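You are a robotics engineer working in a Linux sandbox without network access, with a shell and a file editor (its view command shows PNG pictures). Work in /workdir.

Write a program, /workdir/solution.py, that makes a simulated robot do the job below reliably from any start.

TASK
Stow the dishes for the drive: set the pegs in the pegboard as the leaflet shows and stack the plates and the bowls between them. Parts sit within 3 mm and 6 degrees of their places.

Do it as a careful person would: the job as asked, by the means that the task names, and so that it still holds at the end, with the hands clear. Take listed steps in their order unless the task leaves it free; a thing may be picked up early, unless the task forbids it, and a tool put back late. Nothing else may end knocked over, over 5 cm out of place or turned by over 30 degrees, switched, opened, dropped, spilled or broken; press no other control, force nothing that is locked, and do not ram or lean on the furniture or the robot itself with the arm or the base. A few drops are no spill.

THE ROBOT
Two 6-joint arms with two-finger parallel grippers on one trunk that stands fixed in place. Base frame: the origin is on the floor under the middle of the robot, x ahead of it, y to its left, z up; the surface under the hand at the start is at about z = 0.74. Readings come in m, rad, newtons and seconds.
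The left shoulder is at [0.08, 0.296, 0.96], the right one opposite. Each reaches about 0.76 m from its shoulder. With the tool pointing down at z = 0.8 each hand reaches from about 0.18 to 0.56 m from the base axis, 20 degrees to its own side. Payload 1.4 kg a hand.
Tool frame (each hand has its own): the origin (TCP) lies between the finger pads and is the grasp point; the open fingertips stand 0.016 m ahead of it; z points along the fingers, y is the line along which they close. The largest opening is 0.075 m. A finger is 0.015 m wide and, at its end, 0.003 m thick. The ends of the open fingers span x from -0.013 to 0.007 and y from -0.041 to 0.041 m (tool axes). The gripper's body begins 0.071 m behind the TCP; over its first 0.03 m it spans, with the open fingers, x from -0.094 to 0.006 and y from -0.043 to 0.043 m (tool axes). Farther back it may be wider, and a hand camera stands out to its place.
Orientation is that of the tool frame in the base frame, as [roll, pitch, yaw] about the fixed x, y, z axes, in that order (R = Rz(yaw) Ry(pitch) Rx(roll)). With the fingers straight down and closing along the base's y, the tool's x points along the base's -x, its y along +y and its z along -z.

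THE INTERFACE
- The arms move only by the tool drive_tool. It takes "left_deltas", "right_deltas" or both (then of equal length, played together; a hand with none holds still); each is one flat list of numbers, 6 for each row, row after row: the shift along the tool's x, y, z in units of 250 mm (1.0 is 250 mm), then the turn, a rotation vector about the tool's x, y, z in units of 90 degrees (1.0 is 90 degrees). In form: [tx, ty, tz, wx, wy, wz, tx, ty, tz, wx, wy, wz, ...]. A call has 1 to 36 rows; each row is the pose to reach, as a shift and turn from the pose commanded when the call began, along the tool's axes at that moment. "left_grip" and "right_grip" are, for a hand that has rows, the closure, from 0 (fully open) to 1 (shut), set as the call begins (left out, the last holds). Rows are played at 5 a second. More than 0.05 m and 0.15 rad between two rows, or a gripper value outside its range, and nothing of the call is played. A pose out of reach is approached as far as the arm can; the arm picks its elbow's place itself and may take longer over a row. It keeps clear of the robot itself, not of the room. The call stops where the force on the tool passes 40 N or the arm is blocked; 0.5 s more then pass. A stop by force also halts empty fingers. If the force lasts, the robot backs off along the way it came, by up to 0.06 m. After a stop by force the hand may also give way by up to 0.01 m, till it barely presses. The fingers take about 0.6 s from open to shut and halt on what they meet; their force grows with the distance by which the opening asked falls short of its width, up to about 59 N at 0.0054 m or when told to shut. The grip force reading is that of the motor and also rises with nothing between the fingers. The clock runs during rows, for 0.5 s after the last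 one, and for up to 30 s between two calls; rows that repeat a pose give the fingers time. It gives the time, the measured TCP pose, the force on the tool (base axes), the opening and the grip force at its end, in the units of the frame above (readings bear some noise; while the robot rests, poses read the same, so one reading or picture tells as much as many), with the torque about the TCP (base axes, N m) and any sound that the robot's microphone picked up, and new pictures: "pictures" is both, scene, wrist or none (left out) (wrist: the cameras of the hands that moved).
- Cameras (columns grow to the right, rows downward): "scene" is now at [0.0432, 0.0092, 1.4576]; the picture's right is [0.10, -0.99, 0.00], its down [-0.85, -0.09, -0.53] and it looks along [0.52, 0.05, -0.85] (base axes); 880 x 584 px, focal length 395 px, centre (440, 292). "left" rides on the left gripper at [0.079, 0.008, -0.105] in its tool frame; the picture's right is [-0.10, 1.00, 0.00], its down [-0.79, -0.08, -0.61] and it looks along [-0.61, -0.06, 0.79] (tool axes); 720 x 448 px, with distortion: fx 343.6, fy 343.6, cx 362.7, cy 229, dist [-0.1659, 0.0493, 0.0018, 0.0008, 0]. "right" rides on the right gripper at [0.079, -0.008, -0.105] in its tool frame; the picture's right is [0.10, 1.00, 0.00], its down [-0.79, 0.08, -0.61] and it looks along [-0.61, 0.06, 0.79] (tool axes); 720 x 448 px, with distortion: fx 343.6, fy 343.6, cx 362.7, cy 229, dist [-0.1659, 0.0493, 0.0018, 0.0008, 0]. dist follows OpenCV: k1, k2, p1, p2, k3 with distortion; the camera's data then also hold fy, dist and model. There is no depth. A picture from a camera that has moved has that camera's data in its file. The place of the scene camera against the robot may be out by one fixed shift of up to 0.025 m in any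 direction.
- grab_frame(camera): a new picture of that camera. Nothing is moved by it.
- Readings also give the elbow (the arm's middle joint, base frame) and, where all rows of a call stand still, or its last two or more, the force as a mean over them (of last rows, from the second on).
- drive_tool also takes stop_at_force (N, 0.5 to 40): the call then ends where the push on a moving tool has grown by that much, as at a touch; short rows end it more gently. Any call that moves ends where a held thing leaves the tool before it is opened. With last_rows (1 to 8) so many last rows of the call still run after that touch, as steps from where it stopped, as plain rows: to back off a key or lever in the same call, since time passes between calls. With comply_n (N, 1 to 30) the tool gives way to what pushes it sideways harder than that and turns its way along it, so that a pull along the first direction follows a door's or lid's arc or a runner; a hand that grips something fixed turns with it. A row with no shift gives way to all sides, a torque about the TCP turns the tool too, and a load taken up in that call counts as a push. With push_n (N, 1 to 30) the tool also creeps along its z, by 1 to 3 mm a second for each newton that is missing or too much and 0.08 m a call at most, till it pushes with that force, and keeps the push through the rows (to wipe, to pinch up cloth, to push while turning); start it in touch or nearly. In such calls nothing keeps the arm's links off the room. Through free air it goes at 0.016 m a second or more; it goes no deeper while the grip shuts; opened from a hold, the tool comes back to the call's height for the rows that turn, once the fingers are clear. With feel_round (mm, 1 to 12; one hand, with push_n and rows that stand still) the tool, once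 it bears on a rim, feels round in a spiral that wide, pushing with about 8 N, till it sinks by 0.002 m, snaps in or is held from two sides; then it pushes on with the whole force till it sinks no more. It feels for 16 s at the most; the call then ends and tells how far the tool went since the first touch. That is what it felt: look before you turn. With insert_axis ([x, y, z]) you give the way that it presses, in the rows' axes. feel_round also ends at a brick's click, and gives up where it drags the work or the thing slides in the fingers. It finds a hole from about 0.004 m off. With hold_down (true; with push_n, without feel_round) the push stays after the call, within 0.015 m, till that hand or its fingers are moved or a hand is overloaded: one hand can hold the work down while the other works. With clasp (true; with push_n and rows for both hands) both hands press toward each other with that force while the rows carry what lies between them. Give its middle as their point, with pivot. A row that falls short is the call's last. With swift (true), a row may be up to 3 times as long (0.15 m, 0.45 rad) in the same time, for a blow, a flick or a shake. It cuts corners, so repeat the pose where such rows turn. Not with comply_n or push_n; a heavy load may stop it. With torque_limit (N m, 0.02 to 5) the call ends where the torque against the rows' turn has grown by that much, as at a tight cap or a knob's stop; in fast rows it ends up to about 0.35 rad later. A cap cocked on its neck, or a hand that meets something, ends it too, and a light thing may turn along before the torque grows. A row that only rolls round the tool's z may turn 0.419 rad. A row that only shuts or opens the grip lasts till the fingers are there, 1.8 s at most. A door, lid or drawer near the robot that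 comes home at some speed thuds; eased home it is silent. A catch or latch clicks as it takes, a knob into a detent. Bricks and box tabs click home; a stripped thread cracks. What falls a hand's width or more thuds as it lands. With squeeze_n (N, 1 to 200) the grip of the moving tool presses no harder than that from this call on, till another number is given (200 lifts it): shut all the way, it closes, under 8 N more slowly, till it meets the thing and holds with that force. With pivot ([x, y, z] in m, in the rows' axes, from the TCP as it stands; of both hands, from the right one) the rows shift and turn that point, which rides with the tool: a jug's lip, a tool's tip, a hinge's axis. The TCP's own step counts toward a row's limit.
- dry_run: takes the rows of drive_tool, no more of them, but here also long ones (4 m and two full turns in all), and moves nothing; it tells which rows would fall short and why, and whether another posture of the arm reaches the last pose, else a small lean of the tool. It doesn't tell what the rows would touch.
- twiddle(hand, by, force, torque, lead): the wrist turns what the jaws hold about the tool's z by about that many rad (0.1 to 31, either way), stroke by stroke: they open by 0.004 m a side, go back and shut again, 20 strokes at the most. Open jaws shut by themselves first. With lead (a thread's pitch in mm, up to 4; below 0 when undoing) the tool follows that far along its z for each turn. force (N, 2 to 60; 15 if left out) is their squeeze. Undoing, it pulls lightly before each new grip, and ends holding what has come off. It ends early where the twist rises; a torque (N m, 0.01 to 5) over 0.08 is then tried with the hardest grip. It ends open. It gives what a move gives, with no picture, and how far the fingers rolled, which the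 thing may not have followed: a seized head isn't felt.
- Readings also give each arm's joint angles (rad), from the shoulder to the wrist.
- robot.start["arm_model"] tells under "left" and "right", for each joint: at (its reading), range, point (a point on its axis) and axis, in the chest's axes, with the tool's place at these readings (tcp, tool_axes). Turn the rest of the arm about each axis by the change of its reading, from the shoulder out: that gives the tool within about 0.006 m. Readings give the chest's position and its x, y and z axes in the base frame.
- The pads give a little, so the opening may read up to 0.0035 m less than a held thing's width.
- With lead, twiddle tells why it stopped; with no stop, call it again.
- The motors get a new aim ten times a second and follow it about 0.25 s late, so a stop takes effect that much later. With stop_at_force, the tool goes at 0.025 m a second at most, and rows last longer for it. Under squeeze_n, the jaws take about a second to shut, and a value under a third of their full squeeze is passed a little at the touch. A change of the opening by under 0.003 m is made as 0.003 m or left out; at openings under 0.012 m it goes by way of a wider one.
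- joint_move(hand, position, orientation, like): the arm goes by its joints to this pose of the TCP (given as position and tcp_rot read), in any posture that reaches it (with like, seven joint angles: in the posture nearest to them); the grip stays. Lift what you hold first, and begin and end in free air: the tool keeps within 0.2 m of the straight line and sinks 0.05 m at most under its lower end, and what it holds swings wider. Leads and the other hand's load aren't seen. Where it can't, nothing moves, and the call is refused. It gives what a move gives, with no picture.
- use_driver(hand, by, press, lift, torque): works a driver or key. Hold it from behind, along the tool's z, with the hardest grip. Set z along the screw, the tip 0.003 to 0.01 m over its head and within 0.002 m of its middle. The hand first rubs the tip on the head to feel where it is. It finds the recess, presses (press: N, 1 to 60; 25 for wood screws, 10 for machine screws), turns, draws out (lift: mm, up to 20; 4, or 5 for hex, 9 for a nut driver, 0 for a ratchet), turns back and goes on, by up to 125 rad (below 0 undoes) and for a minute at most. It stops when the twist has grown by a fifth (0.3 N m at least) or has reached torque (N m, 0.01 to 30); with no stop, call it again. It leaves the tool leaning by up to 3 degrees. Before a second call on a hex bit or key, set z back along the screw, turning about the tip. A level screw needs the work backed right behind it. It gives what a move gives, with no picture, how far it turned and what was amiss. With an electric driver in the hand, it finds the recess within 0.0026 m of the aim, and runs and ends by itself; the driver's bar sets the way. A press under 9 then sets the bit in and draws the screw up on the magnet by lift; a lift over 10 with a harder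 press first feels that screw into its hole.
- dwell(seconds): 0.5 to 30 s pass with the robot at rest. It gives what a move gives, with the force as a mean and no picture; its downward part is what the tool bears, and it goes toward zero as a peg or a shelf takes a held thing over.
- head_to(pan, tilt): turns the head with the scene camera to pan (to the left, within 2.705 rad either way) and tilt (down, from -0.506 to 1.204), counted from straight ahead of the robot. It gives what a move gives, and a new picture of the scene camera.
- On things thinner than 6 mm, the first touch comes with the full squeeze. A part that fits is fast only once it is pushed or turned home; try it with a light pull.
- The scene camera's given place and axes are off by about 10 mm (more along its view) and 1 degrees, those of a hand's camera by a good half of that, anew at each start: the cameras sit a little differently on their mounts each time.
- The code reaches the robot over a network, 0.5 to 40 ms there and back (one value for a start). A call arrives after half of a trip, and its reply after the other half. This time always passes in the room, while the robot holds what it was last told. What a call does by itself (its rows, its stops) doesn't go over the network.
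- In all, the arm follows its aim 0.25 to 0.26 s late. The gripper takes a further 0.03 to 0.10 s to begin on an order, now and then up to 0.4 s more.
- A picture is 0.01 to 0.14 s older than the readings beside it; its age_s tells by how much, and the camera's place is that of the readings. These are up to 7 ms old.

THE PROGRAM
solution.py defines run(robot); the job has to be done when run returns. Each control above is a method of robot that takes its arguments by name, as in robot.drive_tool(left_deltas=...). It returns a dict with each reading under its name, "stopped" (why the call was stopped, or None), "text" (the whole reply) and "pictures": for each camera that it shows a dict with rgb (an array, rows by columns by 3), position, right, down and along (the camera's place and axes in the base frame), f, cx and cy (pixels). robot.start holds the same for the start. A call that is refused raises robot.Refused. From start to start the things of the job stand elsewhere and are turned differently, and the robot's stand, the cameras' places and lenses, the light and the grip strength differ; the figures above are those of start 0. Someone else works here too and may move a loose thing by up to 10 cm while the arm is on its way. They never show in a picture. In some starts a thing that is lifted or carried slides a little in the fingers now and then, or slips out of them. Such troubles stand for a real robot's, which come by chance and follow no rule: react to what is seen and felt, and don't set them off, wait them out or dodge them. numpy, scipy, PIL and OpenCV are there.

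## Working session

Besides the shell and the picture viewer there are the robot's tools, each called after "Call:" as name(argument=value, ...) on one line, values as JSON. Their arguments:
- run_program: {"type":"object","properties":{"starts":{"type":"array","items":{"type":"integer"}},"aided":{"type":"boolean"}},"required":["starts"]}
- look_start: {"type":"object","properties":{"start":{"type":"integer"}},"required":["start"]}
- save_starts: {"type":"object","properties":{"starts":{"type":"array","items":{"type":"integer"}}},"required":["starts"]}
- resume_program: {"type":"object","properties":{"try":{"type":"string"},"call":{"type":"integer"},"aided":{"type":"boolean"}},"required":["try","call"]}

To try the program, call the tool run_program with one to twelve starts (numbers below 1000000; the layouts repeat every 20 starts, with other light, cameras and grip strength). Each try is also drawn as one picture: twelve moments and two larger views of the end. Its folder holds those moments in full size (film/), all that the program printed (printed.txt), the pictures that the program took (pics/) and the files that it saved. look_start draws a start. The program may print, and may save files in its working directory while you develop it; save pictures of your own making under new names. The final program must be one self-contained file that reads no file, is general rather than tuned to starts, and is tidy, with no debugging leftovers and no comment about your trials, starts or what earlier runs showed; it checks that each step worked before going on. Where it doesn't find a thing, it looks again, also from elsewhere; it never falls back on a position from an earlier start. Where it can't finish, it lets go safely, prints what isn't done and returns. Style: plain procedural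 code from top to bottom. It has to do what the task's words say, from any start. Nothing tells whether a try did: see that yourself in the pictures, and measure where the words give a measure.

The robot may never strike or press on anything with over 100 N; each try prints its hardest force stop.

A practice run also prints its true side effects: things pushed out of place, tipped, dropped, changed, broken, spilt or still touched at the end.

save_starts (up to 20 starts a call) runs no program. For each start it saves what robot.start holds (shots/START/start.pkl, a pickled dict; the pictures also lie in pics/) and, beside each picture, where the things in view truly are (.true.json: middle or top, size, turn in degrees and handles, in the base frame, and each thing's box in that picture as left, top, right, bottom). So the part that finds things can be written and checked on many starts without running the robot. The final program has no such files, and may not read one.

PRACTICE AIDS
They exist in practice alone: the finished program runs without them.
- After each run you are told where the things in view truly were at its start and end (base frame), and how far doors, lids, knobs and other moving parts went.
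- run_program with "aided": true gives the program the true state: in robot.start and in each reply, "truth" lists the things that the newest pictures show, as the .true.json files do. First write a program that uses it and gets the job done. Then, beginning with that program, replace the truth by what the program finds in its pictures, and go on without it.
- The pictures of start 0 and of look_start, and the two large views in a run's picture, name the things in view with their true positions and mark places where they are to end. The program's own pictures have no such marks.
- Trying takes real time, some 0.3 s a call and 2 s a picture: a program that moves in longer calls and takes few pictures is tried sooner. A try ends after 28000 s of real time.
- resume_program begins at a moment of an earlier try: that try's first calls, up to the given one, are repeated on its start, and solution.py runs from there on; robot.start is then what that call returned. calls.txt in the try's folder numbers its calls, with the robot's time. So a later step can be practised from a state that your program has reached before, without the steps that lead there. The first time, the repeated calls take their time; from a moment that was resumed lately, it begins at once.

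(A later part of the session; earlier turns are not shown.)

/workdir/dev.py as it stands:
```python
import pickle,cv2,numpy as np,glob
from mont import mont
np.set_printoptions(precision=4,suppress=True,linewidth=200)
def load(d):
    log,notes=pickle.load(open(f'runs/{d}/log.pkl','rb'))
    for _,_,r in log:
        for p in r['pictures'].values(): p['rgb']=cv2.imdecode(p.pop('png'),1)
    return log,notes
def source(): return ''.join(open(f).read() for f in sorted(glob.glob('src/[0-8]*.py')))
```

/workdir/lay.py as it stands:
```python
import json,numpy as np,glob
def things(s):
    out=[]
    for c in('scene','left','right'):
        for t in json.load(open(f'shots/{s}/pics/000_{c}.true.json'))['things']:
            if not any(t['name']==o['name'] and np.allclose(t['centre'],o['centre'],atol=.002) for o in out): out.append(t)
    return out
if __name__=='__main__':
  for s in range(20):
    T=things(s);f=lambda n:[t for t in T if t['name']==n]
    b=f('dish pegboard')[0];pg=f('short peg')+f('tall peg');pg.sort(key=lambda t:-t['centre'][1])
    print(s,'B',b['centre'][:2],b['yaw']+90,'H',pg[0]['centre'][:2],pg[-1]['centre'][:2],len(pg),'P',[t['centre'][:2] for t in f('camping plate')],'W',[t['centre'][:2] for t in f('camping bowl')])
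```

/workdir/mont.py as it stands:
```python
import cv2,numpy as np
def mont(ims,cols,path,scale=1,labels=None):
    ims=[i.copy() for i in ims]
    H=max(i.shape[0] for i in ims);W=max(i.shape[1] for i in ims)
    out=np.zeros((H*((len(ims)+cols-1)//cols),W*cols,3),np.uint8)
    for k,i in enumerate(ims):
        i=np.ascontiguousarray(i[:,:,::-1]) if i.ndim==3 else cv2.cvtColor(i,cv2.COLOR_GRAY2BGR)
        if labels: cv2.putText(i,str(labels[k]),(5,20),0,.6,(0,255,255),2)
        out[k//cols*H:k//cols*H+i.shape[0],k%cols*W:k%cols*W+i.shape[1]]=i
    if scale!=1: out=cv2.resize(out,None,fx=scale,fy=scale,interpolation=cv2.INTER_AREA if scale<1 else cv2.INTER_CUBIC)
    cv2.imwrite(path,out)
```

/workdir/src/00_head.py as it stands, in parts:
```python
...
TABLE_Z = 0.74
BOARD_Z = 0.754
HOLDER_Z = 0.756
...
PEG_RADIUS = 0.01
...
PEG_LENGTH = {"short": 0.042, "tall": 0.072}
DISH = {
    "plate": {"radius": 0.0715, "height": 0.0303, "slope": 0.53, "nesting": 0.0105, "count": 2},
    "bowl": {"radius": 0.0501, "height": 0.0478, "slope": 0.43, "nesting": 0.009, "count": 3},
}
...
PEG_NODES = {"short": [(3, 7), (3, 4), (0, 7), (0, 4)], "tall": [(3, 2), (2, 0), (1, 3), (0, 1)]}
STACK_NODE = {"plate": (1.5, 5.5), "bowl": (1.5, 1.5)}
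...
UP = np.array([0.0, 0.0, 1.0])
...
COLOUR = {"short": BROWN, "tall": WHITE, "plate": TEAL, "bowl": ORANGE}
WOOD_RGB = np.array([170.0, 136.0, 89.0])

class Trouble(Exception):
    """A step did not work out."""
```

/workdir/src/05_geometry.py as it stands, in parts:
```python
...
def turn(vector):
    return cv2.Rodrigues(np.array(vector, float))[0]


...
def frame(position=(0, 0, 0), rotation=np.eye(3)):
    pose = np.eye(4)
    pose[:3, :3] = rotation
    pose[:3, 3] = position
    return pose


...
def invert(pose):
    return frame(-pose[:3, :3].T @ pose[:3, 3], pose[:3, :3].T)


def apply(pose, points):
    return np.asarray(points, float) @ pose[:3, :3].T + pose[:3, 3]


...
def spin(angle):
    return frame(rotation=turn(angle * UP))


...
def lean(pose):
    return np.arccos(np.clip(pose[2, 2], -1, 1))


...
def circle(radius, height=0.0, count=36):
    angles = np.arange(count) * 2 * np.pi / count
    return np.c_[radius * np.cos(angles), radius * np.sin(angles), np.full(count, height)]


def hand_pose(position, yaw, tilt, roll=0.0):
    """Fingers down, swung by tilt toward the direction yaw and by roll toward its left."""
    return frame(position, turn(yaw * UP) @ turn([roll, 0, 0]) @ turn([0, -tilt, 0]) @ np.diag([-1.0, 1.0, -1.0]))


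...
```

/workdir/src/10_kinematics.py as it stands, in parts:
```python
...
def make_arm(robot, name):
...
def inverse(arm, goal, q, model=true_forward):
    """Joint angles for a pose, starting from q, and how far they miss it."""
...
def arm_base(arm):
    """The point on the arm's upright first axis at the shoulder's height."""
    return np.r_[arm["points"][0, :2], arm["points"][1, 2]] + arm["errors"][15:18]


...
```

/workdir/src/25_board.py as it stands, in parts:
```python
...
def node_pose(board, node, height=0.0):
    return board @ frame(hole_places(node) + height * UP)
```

View /workdir/tmp/a.png

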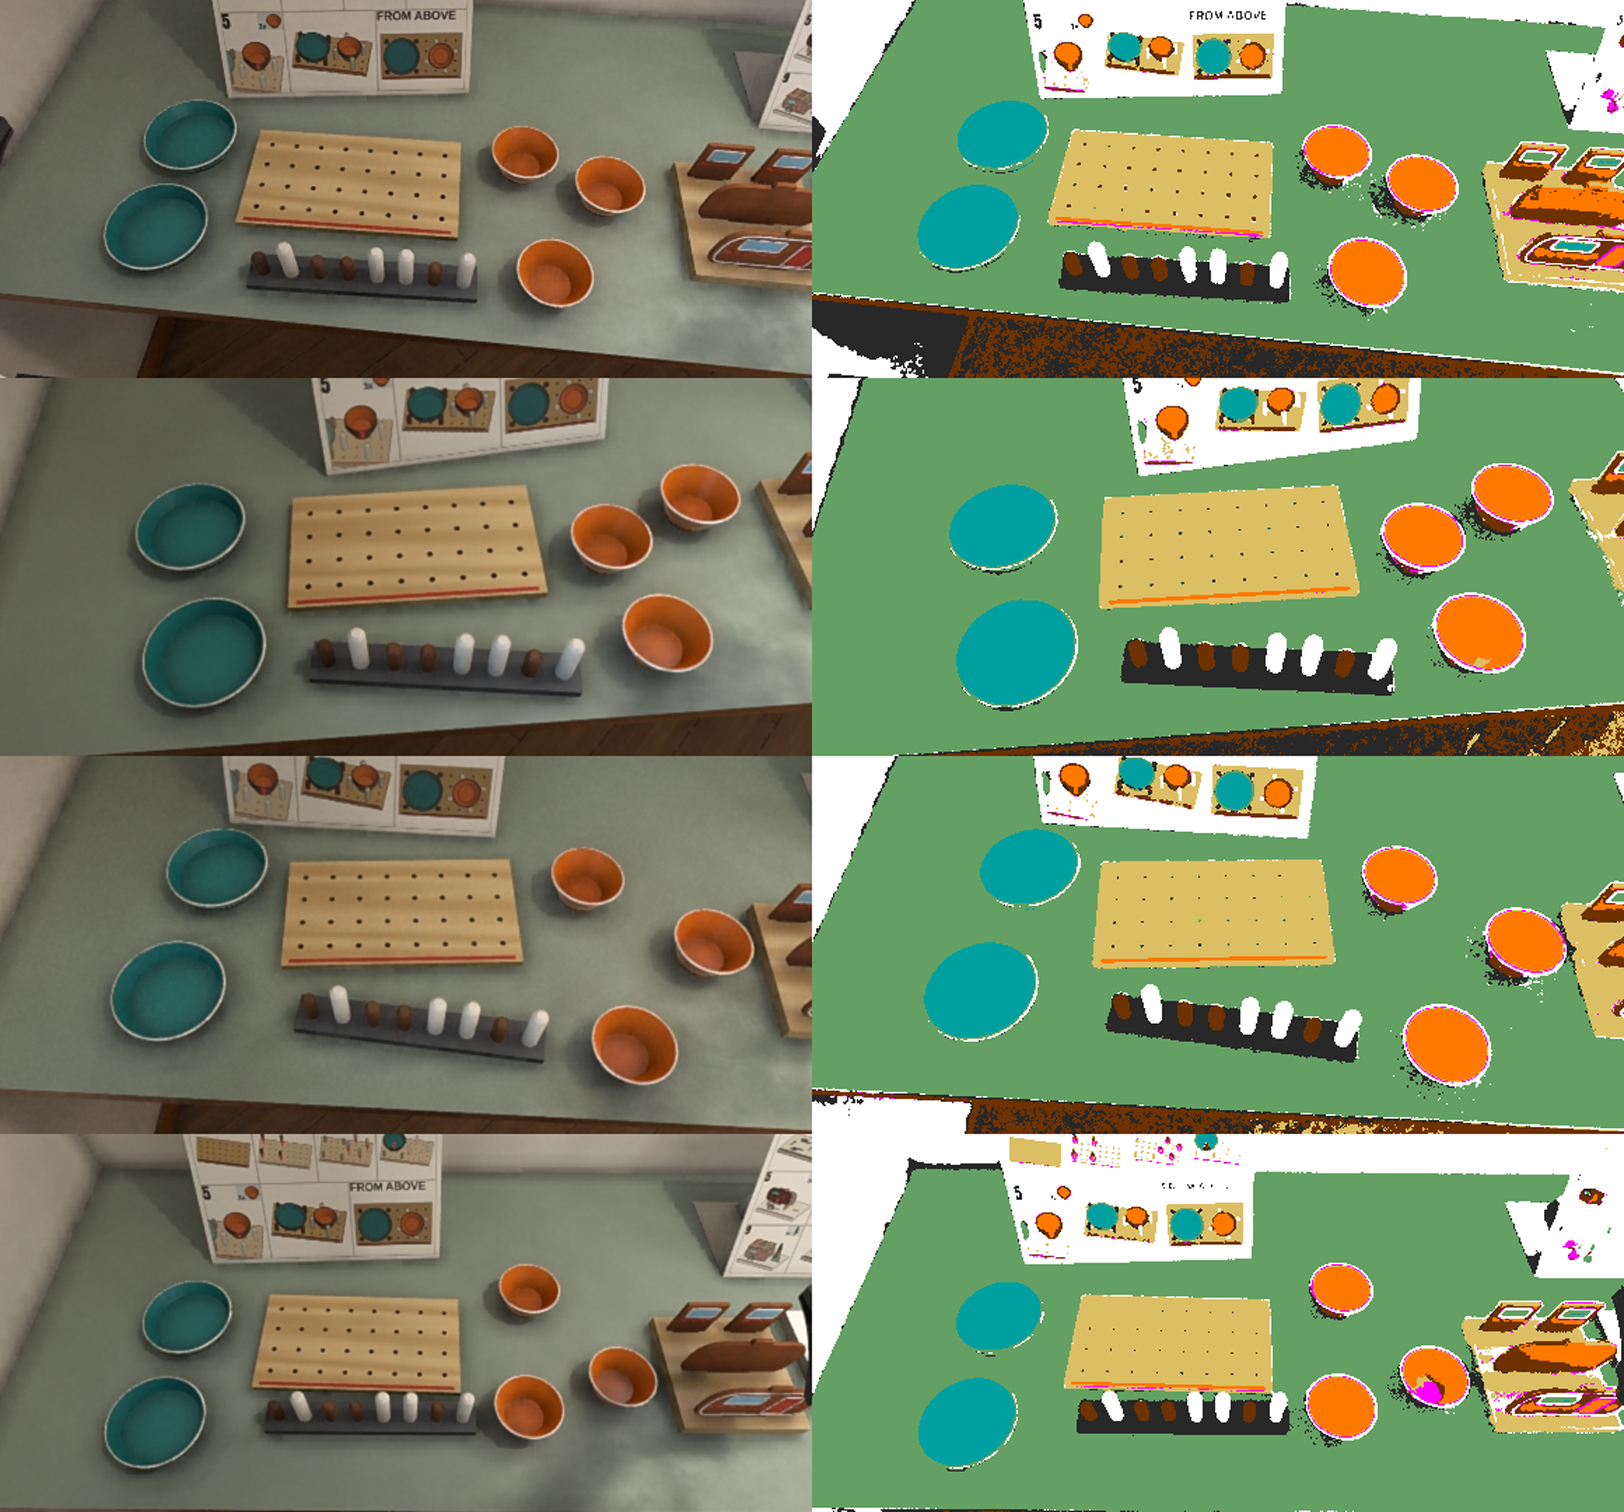

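```bash
cd /workdir && cat > src/40_plan.py <<'E'
# ---------------------------------------------------------------- planning

def hand_points(opening):
    """The hand as balls (x, y, z, radius) in the tool frame."""
    balls = [(0.087, 0, -0.117, 0.024), (0.05, 0, -0.117, 0.018), (0.01, 0, -0.117, 0.02)]
    balls += [(-0.044, 0, z, 0.04) for z in (-0.11, -0.14, -0.17, -0.2)]
    balls += [(x, y, z, 0.006) for x in np.linspace(-0.09, 0.003, 6) for y in np.linspace(-0.048, 0.048, 6) for z in (-0.072, -0.1)]
    for z in (0.016, 0.008, 0.0, -0.01, -0.02, -0.03, -0.04, -0.055):
        edge = np.interp(-z, [-0.016, 0.04, 0.055], [-0.008, -0.06, -0.094])
        thickness = np.interp(-z, [-0.016, 0.005, 0.015, 0.055], [0.003, 0.006, 0.01, 0.025])
        balls += [(x, side * (opening / 2 + out), z, 0) for side in (-1, 1) for out in (0, thickness)
                  for x in np.linspace(edge, 0.005, int(2 + (0.005 - edge) / 0.014))]
    return np.array(balls)


def thing_points(kind):
    """A peg or a dish as balls in its own frame."""
    if kind in PEG_LENGTH:
        return np.array([(0, 0, z, PEG_RADIUS) for z in np.linspace(0, PEG_LENGTH[kind] - PEG_RADIUS, 5)])
    dish = DISH[kind]
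    foot = dish["radius"] - (dish["height"] - 0.008) * np.tan(dish["slope"])
    points = np.r_[circle(dish["radius"], 0, 24), circle(foot, -dish["height"], 24), circle(foot / 2, -dish["height"], 8)]
    return np.c_[points, np.zeros(len(points))]


def stack_pose(kit, kind, layer, board=None):
    height = DISH[kind]["height"] + layer * DISH[kind]["nesting"]
    return node_pose(kit["board"] if board is None else board, STACK_NODE[kind], height)


def obstacles(kit, without=None, stacks=True):
    """What stands about, as upright cylinders (x, y, radius, top)."""
    things = [(thing["kind"], thing["pose"]) for thing in kit["loose"] if thing is not without]
    things += [(kind, node_pose(kit["board"], node)) for node, kind in kit["pegs"].items()]
    things += [(kind, stack_pose(kit, kind, count - 1)) for kind, count in kit["stacked"].items() if count and stacks]
    cylinders = [(*kit["board"][:2, 3], 0, 0)]
    for kind, pose in things:
        if kind in PEG_LENGTH:
            ends = apply(pose, [[0, 0, 0.005], [0, 0, PEG_LENGTH[kind] - 0.014]])
            cylinders += [(x, y, PEG_RADIUS, z + PEG_RADIUS) for x, y, z in ends]
        else:
            cylinders.append((*pose[:2, 3], DISH[kind]["radius"], pose[2, 3] + DISH[kind]["radius"] * np.sin(lean(pose))))
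    return np.array(cylinders)


def clearance(pose, balls, cylinders):
    points = apply(pose, balls[:, :3])[:, None]
    beside = np.hypot(points[..., 0] - cylinders[:, 0], points[..., 1] - cylinders[:, 1]) - cylinders[:, 2]
    above = points[..., 2] - cylinders[:, 3]
    gaps = np.hypot(np.maximum(beside, 0), np.maximum(above, 0)) + np.minimum(np.maximum(beside, above), 0)
    return (gaps.min(1) - balls[:, 3]).min()


def strain(arm, pose):
    """How awkward a pose of the tool is for the arm; infinite where it cannot take it."""
    wrist = apply(pose, [-0.044, 0, -0.166]) - arm_base(arm)
    axes = turn(-np.arctan2(wrist[1], wrist[0]) * UP) @ pose[:3, :3]
    dip, sway = np.arctan2(-axes[2, 2], axes[0, 2]), np.arcsin(axes[1, 2])
    roll = np.arctan2(axes[1, 0], axes[1, 1])
    out, rise = np.hypot(*wrist[:2]) - 0.02 - 0.074 * np.cos(dip), wrist[2] + 0.074 * np.sin(dip)
    stretch = np.hypot(out, rise)
    camera = np.hypot(*(apply(pose, [0.087, 0, -0.117]) - arm_base(arm))[:2])
    if stretch > 0.512 or abs(sway) > 1.2 or abs(roll) > 1.9 or camera < 0.15 or out < 0.08:
        return np.inf
    bend = dip + np.arctan2(rise, out) - np.arccos(stretch / 0.516) + 0.24
    if abs(bend) > 1.43:
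        return np.inf
    near_limits = np.maximum([(stretch - 0.48) / 0.018, (0.19 - camera) / 0.02, (bend - 1.25) / 0.12, (abs(roll) - 1.6) / 0.2], 0)
    return near_limits @ near_limits + (sway / 0.6) ** 2 + (roll / 2) ** 2


def grips(kind):
    """Ways to hold a thing: its pose in the tool frame, the hand's shape as it comes in, and a cost."""
    found = []
    if kind in PEG_LENGTH:
        opening, depth = (0.03, 0.017) if kind == "short" else (0.032, 0.023)
        for tilt in np.radians(np.arange(5, 60, 5)):
            hand = hand_pose([0, 0, PEG_LENGTH[kind] - depth], 0, tilt) @ frame([0.001, 0, -0.011])
            found.append({"hold": invert(hand), "cost": ((tilt - 0.35) / 0.3) ** 2})
    else:
        opening, dish = 0.02, DISH[kind]
        for side in (-1, 1):
            for tilt in np.radians([0, 10, 20, 30, 40]):
                wall = hand_pose([0, -side * dish["radius"], 0], 0, 0, side * dish["slope"])
                hand = wall @ frame([0, 0, 0.013], turn([0, -tilt, 0])) @ frame([0.001, 0, -0.016])
                found.append({"hold": invert(hand), "cost": ((tilt - 0.15) / 0.3) ** 2})
    balls = hand_points(opening)
    return [{**grip, "kind": kind, "opening": opening, "balls": balls} for grip in found]


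def best_hold(arm, kit, grip, place, cylinders):
    """The cheapest way for a grip to hold a thing at a place: the cost, and the thing's frame turned to suit it."""
    best = np.inf, None
    for yaw in np.arange(0, 2 * np.pi, np.pi / 20):
        pose = place @ spin(yaw) @ invert(grip["hold"])
        cost = strain(arm, pose)
        if cost >= best[0]:
            continue
        points = apply(pose, grip["balls"][:, :3])
        gap = min(clearance(pose, grip["balls"], cylinders), (points[:, 2] - grip["balls"][:, 3]).min() - BOARD_Z + 0.008)
        outside = max(points[:, 0].max() - kit["bounds"][0], points[:, 1].max() - kit["bounds"][1], kit["bounds"][2] - points[:, 1].min(), 0)
        cost += (max(0.009 - gap, 0) / 0.004) ** 2 + (outside / 0.02) ** 2
        if gap > -0.004 and cost < best[0]:
            best = cost, place @ spin(yaw)
    return best


def plan(kit, arms, kind, places):
    """Share the loose things of a kind among the places, and return the first transfer."""
    things = [thing for thing in kit["loose"] if thing["kind"] == kind]
    ways, at_places = {}, obstacles(kit, stacks=kind in PEG_LENGTH)
    for arm in arms:
        for grip in grips(kind):
            takes = [best_hold(arm, kit, grip, thing["pose"], obstacles(kit, thing)) for thing in things]
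            for p, place in enumerate(places):
                put_cost, put = best_hold(arm, kit, grip, place, at_places)
                for t, (take_cost, take) in enumerate(takes):
                    cost = min(grip["cost"] + take_cost + put_cost + 0.5 * arm["parked"], 100)
                    if (t, p) not in ways or cost < ways[t, p]["cost"]:
                        ways[t, p] = {"cost": cost, "arm": arm, "grip": grip, "thing": things[t], "take": take, "put": put, "index": p}
    orders = permutations(range(max(len(things), len(places))))
    shares = [[ways[t, p] for p, t in enumerate(order) if (t, p) in ways] for order in orders]
    share = [way for way in min(shares, key=lambda share: sum(way["cost"] for way in share)) if way["cost"] < 100]
    if not share:
        raise Trouble(f"no {NAME[kind]} was found within reach")
    return share[0]


E
sed -i 's/^WOOD_RGB/NAME = {"short": "short peg", "tall": "tall peg", "plate": "plate", "bowl": "bowl"}\nWOOD_RGB/' src/00_head.py
cat > a10.py <<'E'
from dev import *
exec(source())
import lay,time,sys
class R:pass
def setup(s):
    rb=R();rb.start=pickle.load(open(f'shots/{s}/start.pkl','rb'));arms=[make_arm(rb,n) for n in('left','right')];T=lay.things(s)
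    b=[t for t in T if t['name']=='dish pegboard'][0];B=frame([*b['centre'][:2],.754],turn(np.radians(b['yaw']+90)*UP))
    kit={'board':B,'pegs':{},'stacked':{'plate':0,'bowl':0},'loose':[]}
    for k in COLOUR:
        z=HOLDER_Z if k in PEG_LENGTH else TABLE_Z+DISH[k]['height']
        kit['loose']+=[{'kind':k,'pose':frame([*t['centre'][:2],z])} for t in T if k in t['name']]
    P=np.array([t['pose'][:2,3] for t in kit['loose']]);kit['bounds']=(B[0,3]+.18,P[:,1].max()+.1,P[:,1].min()-.06)
    return kit,arms
def desc(w,kit):
    a=w['arm'];g=w['grip'];o=''
    for P,cy in((w['take'],obstacles(kit,w['thing'])),(w['put'],obstacles(kit,stacks=g['kind'] in PEG_LENGTH))):
        T=P@invert(g['hold']);q,m=inverse(a,T,np.array([0,.5,1.5,.8,1.57,0]))
        o+=' y%d c%d e%.1f%s'%(np.degrees(np.arctan2(-T[1,0],-T[0,0])),1000*clearance(T,g['balls'],cy),q[2],'!' if m>.001 else '')
    return '%s t%d %.0f'%(a['name'][0],np.degrees(np.arcsin(abs(T[2,0]))),w['cost'])+o
if __name__=='__main__':
  for s in map(int,sys.argv[1:]):
    kit,arms=setup(s);t0=time.time();print('start',s)
    for k in COLOUR:
        out=[]
        try:
          for n in range(4 if k in PEG_LENGTH else DISH[k]['count']):
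            nodes=[x for x in PEG_NODES.get(k,[]) if x not in kit['pegs']]
            w=plan(kit,arms,k,[node_pose(kit['board'],x) for x in nodes] or [stack_pose(kit,k,n)]);out.append(desc(w,kit))
            kit['loose']=[t for t in kit['loose'] if t is not w['thing']]
            if nodes: kit['pegs'][nodes[w['index']]]=k
            else: kit['stacked'][k]+=1
        except Trouble as e: out.append(str(e))
        print('  ',' | '.join(out))
    print(time.time()-t0)
E
python3 a10.py 0 5 10 12 18
```

```text
start 0
   l t20 0 y-90 c8 e1.6 y0 c40 e1.1 | l t25 1 y-81 c9 e2.1 y-17 c70 e1.1 | l t10 1 y54 c9 e2.1 y-8 c50 e1.6 | l t14 0 y-63 c8 e2.1 y-17 c31 e1.6
   l t29 0 y-45 c32 e1.8 y-26 c49 e1.0 | r t29 0 y53 c61 e1.0 y27 c54 e1.1 | l t20 0 y-54 c10 e1.8 y-26 c38 e1.4 | l t20 0 y-36 c97 e2.0 y-35 c47 e1.4
   l t8 1 y-59 c88 e2.7 y-85 c19 e2.2 | l t8 1 y-59 c18 e1.9 y-85 c24 e2.2
   r t9 1 y76 c34 e1.5 y86 c8 e1.1 | r t9 1 y67 c41 e1.9 y86 c10 e1.0 | r t9 1 y85 c162 e2.5 y86 c10 e1.0
3.6076323986053467
start 5
   l t45 3 y9 c6 e2.4 y1 c45 e1.0 | l t39 2 y-54 c8 e2.2 y-6 c58 e0.9 | l t20 1 y72 c8 e1.7 y1 c39 e1.2 | l t20 1 y-99 c9 e1.5 y-16 c26 e1.2
   l t45 2 y-36 c29 e2.1 y-16 c42 e1.0 | l t39 1 y-18 c8 e2.2 y-25 c23 e0.9 | l t25 0 y-9 c94 e2.0 y-16 c33 e1.0 | l t25 0 y-27 c104 e1.9 y-25 c39 e1.2
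   l t8 1 y95 c186 e2.3 y70 c8 e1.7 | l t8 1 y86 c72 e1.2 y70 c11 e1.7
   l t9 1 y13 c50 e1.6 y60 c8 e1.4 | l t9 1 y49 c20 e0.9 y51 c8 e1.3 | r t35 4 y55 c163 e2.0 y84 c6 e1.0
3.285212278366089
start 10
   l t50 4 y0 c7 e2.2 y-12 c41 e0.9 | l t55 7 y-27 c8 e2.4 y-21 c53 e0.6 | l t25 1 y-99 c9 e1.2 y-12 c19 e1.1 | l t35 1 y-63 c8 e1.8 y-21 c15 e1.1
   r t55 4 y45 c29 e1.3 y14 c39 e0.9 | l t45 2 y-27 c9 e2.1 y-21 c16 e0.9 | r t39 1 y36 c24 e1.7 y23 c38 e1.0 | no tall peg was found within reach
   l t8 1 y-59 c129 e2.2 y-80 c19 e1.3 | l t8 1 y-68 c53 e1.1 y-80 c24 e1.3
   r t27 3 y67 c63 e2.4 y82 c9 e0.8 | r t27 3 y58 c39 e1.1 y91 c8 e0.8 | r t27 3 y49 c135 e1.5 y91 c12 e0.8
3.2838151454925537
start 12
   l t35 1 y-63 c8 e2.1 y-22 c64 e1.0 | r t45 2 y36 c9 e2.3 y23 c88 e1.0 | l t25 0 y-90 c9 e1.2 y-22 c63 e1.5 | r t20 0 y81 c9 e1.4 y31 c57 e1.0
   r t39 1 y36 c8 e2.6 y23 c50 e1.0 | r t29 0 y36 c62 e2.3 y14 c52 e1.1 | r t25 0 y54 c130 e1.8 y23 c28 e1.0 | r t20 0 y0 c42 e2.3 y14 c47 e1.3
   r t8 1 y122 c149 e1.0 y100 c28 e1.4 | l t8 1 y-77 c50 e1.8 y-99 c32 e1.6
   r t9 1 y67 c104 e2.5 y81 c15 e1.5 | r t9 1 y-58 c78 e1.6 y-44 c9 e1.4 | r t9 1 y40 c200 e2.5 y72 c17 e1.3
3.602696657180786
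start 18
   l t20 1 y-90 c7 e2.6 y0 c81 e1.8 | l t20 0 y-90 c8 e2.3 y-8 c78 e1.6 | l t14 1 y81 c11 e2.7 y0 c32 e2.2 | r t29 0 y72 c8 e1.1 y54 c26 e1.0
   l t20 0 y-54 c43 e2.2 y-17 c50 e1.3 | r t25 0 y63 c9 e1.7 y36 c51 e1.0 | l t14 1 y-81 c78 e2.6 y-17 c39 e1.7 | r t20 0 y63 c105 e1.3 y46 c49 e1.2
   l t8 1 y-50 c33 e2.2 y-85 c28 e2.6 | l t8 1 y-41 c73 e2.9 y-85 c34 e2.6
   r t9 1 y-22 c26 e2.6 y-21 c9 e1.4 | r t9 1 y-31 c65 e1.9 y-12 c9 e1.3 | l t9 1 y-121 c170 e1.2 y-102 c11 e2.1
3.6182689666748047
```

```bash
cd /workdir; ls; wc -l src/*; cat src/00_head.py src/05_geometry.py src/10_kinematics.py
```

```text
a1.py
a10.py
a2.py
a3.py
a4.py
a5.py
a6.py
a7.py
a8.py
a9.py
dev.py
emb.py
exp
kin.py
lay.py
mont.py
old
pics
runs
shots
solution.py
src
start0
tmp
   49 src/00_head.py
   82 src/05_geometry.py
   92 src/10_kinematics.py
   97 src/15_motion.py
   73 src/20_cameras.py
  113 src/25_board.py
  127 src/30_shapes.py
  128 src/40_plan.py
   41 src/60_calibration.py
  802 total
"""Stow the dishes: set the pegs as the leaflet shows, then stack the plates and bowls between them.

The grid of holes in the pegboard is the yardstick for everything. Each arm calibrates its joints and
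its camera against it, and every grasp and placing is guided and checked by the hand's camera.
"""
from itertools import permutations

import cv2
import numpy as np
from scipy.optimize import least_squares

# The kit (m). The board's frame lies in the middle of its top, x away from the red stripe, y to the left.
# A peg's frame lies in its shoulder and a dish's in the middle of its white rim, both with z upward.
TABLE_Z = 0.74
BOARD_Z = 0.754
HOLDER_Z = 0.756
PITCH = 0.04
HOLE_RADIUS = 0.004
ROWS, COLUMNS = 4, 8
PEG_RADIUS = 0.01
PIN_LENGTH = 0.011
PEG_LENGTH = {"short": 0.042, "tall": 0.072}
DISH = {
    "plate": {"radius": 0.0715, "height": 0.0303, "slope": 0.53, "nesting": 0.0105, "count": 2},
    "bowl": {"radius": 0.0501, "height": 0.0478, "slope": 0.43, "nesting": 0.009, "count": 3},
}

# The leaflet: places as (row from the stripe, column from the right end).
PEG_NODES = {"short": [(3, 7), (3, 4), (0, 7), (0, 4)], "tall": [(3, 2), (2, 0), (1, 3), (0, 1)]}
STACK_NODE = {"plate": (1.5, 5.5), "bowl": (1.5, 1.5)}

# The arms.
JOINTS = [0, 1, 3, 4, 5, 6]
DEAD_BAND = np.array([0.0045, 0.021, 0.013, 0.013, 0.011, 0.011])
STIFFNESS = np.array([80.0, 80.0, 80.0, 10.0, 10.0, 10.0])
FULL_OPENING = 0.075
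FINGERTIP = np.array([0.0052, 0.002, 0.016])

UP = np.array([0.0, 0.0, 1.0])
OTHER, DARK, WHITE, TABLE, WOOD, BROWN, ORANGE, TEAL = range(8)
COLOUR = {"short": BROWN, "tall": WHITE, "plate": TEAL, "bowl": ORANGE}
NAME = {"short": "short peg", "tall": "tall peg", "plate": "plate", "bowl": "bowl"}
WOOD_RGB = np.array([170.0, 136.0, 89.0])


class Trouble(Exception):
    """A step did not work out."""


# ---------------------------------------------------------------- geometry

def turn(vector):
    return cv2.Rodrigues(np.array(vector, float))[0]


def turn_vector(matrix):
    axis = np.array([matrix[2, 1] - matrix[1, 2], matrix[0, 2] - matrix[2, 0], matrix[1, 0] - matrix[0, 1]]) / 2
    size = np.linalg.norm(axis)
    return axis * np.arctan2(size, (np.trace(matrix) - 1) / 2) / max(size, 1e-12)


def frame(position=(0, 0, 0), rotation=np.eye(3)):
    pose = np.eye(4)
    pose[:3, :3] = rotation
    pose[:3, 3] = position
    return pose


def nudge(six):
    """The pose made of a shift and a rotation vector."""
    return frame(six[:3], turn(six[3:]))


def invert(pose):
    return frame(-pose[:3, :3].T @ pose[:3, 3], pose[:3, :3].T)


def apply(pose, points):
    return np.asarray(points, float) @ pose[:3, :3].T + pose[:3, 3]


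def shifted(pose, shift):
    return frame(pose[:3, 3] + shift, pose[:3, :3])


def unit(vector):
    return vector / np.maximum(np.linalg.norm(vector, axis=-1, keepdims=True), 1e-12)


def tidy_rotation(matrix):
    left, _, right = np.linalg.svd(matrix)
    return left @ right


def heading(pose):
    return np.arctan2(pose[1, 0], pose[0, 0])


def spin(angle):
    return frame(rotation=turn(angle * UP))


def upright(pose, axis=UP):
    """The pose turned the shortest way until its z lies along the axis."""
    hinge = np.cross(pose[:3, 2], axis)
    return frame(pose[:3, 3], turn(unit(hinge) * np.arctan2(np.linalg.norm(hinge), pose[:3, 2] @ axis)) @ pose[:3, :3])


def lean(pose):
    return np.arccos(np.clip(pose[2, 2], -1, 1))


def apart(pose, other):
    return np.linalg.norm(pose[:2, 3] - other[:2, 3])


def circle(radius, height=0.0, count=36):
    angles = np.arange(count) * 2 * np.pi / count
    return np.c_[radius * np.cos(angles), radius * np.sin(angles), np.full(count, height)]


def hand_pose(position, yaw, tilt, roll=0.0):
    """Fingers down, swung by tilt toward the direction yaw and by roll toward its left."""
    return frame(position, turn(yaw * UP) @ turn([roll, 0, 0]) @ turn([0, -tilt, 0]) @ np.diag([-1.0, 1.0, -1.0]))


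def between(start, end, share):
    rotation = start[:3, :3] @ turn(share * turn_vector(start[:3, :3].T @ end[:3, :3]))
    return frame(start[:3, 3] + share * (end[:3, 3] - start[:3, 3]), rotation)


# ---------------------------------------------------------------- kinematics

def make_arm(robot, name):
    model = robot.start["arm_model"][name]
    chest = np.array(robot.start["chest position"])
    arm = {
        "robot": robot, "name": name, "side": 1 if name == "left" else -1,
        "zero": np.array(model["at"])[JOINTS], "range": np.array(model["range"])[JOINTS],
        "points": np.array(model["point"])[JOINTS] + chest, "axes": unit(np.array(model["axis"])[JOINTS]),
        "tool": frame(model["tcp"] + chest, tidy_rotation(np.array(model["tool_axes"]).T)),
        "lag": np.zeros(6), "band": DEAD_BAND.copy(), "errors": np.zeros(18), "sightings": [], "tips": None,
        "gains": np.ones(3), "held": None, "parked": False,
    }
    arm["range"] += [0.04, -0.04]
    arm["range"][2, 0] = 0.45
    read_arm(arm, robot.start)
    arm["mount"] = invert(forward(arm, arm["q"])[0]) @ camera_pose(robot.start["pictures"][name])
    return arm


def forward(arm, q):
    """Tool pose and Jacobian at the joint angles q."""
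    chain, points, axes = np.eye(4), [], []
    for point, axis, angle in zip(arm["points"], arm["axes"], q - arm["zero"]):
        points.append(apply(chain, point))
        axes.append(chain[:3, :3] @ axis)
        rotation = turn(axis * angle)
        chain = chain @ frame(point - rotation @ point, rotation)
    pose, axes = chain @ arm["tool"], np.array(axes)
    return pose, np.vstack([np.cross(axes, pose[:3, 3] - np.array(points)).T, axes.T])


def true_forward(arm, q, errors=None):
    """As forward, with the calibrated errors: joint offsets, sag under gravity and the place of the stand."""
    errors = arm["errors"] if errors is None else errors
    pose, jacobian = forward(arm, q)
    weight = pose[:3, :3] @ [-0.04, 0.0, -0.12]
    load = -jacobian[2] - np.cross(jacobian[3:].T, weight)[:, 2]
    sag = np.array([0.0, errors[12], 0.02 + errors[13], 0.1 + errors[14], 0.1 + errors[14], 0.0])
    pose, jacobian = forward(arm, q + errors[:6] + sag * load)
    return shifted(pose, errors[15:18]), jacobian


def pose_error(goal, pose):
    return np.r_[goal[:3, 3] - pose[:3, 3], turn_vector(goal[:3, :3] @ pose[:3, :3].T)]


def inverse(arm, goal, q, model=true_forward):
    """Joint angles for a pose, starting from q, and how far they miss it."""
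    scale = np.array([1, 1, 1, 0.2, 0.2, 0.2])
    for _ in range(25):
        pose, jacobian = model(arm, q)
        miss, jacobian = scale * pose_error(goal, pose), scale[:, None] * jacobian
        if np.linalg.norm(miss) < 5e-5:
            break
        step = np.linalg.solve(jacobian.T @ jacobian + 2e-5 * np.eye(6), jacobian.T @ miss)
        q = np.clip(q + step / max(1.0, np.abs(step).max() / 0.5), *arm["range"].T)
    return q, np.linalg.norm(miss)


def read_arm(arm, reply):
    name = arm["name"]
    roll, pitch, yaw = reply[name + "_tcp_rot"]
    pose = frame(reply[name + "_position"], turn(yaw * UP) @ turn([0, pitch, 0]) @ turn([roll, 0, 0]))
    q = np.array(reply[name + "_joint angles"])[JOINTS]
    reached, jacobian = forward(arm, q)
    scale = np.array([5, 5, 5, 1, 1, 1.0])
    jacobian = scale[:, None] * jacobian
    arm["q"] = q + np.linalg.solve(jacobian.T @ jacobian + np.eye(6), jacobian.T @ (scale * pose_error(pose, reached)))
    arm["opening"] = reply[name + "_gripper_width"]


def tool_pose(arm):
    return true_forward(arm, arm["q"])[0]


def arm_base(arm):
    """The point on the arm's upright first axis at the shoulder's height."""
    return np.r_[arm["points"][0, :2], arm["points"][1, 2]] + arm["errors"][15:18]


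def azimuth(arm, pose):
    x, y = pose[:2, 3] - arm_base(arm)[:2]
    return np.arctan2(y, x)


def point_jacobian(arm, point):
    """Where a point of the tool is, and how it moves with each joint."""
    pose, jacobian = true_forward(arm, arm["q"])
    return apply(pose, point), jacobian[:3] + np.cross(jacobian[3:].T, pose[:3, :3] @ point).T
```

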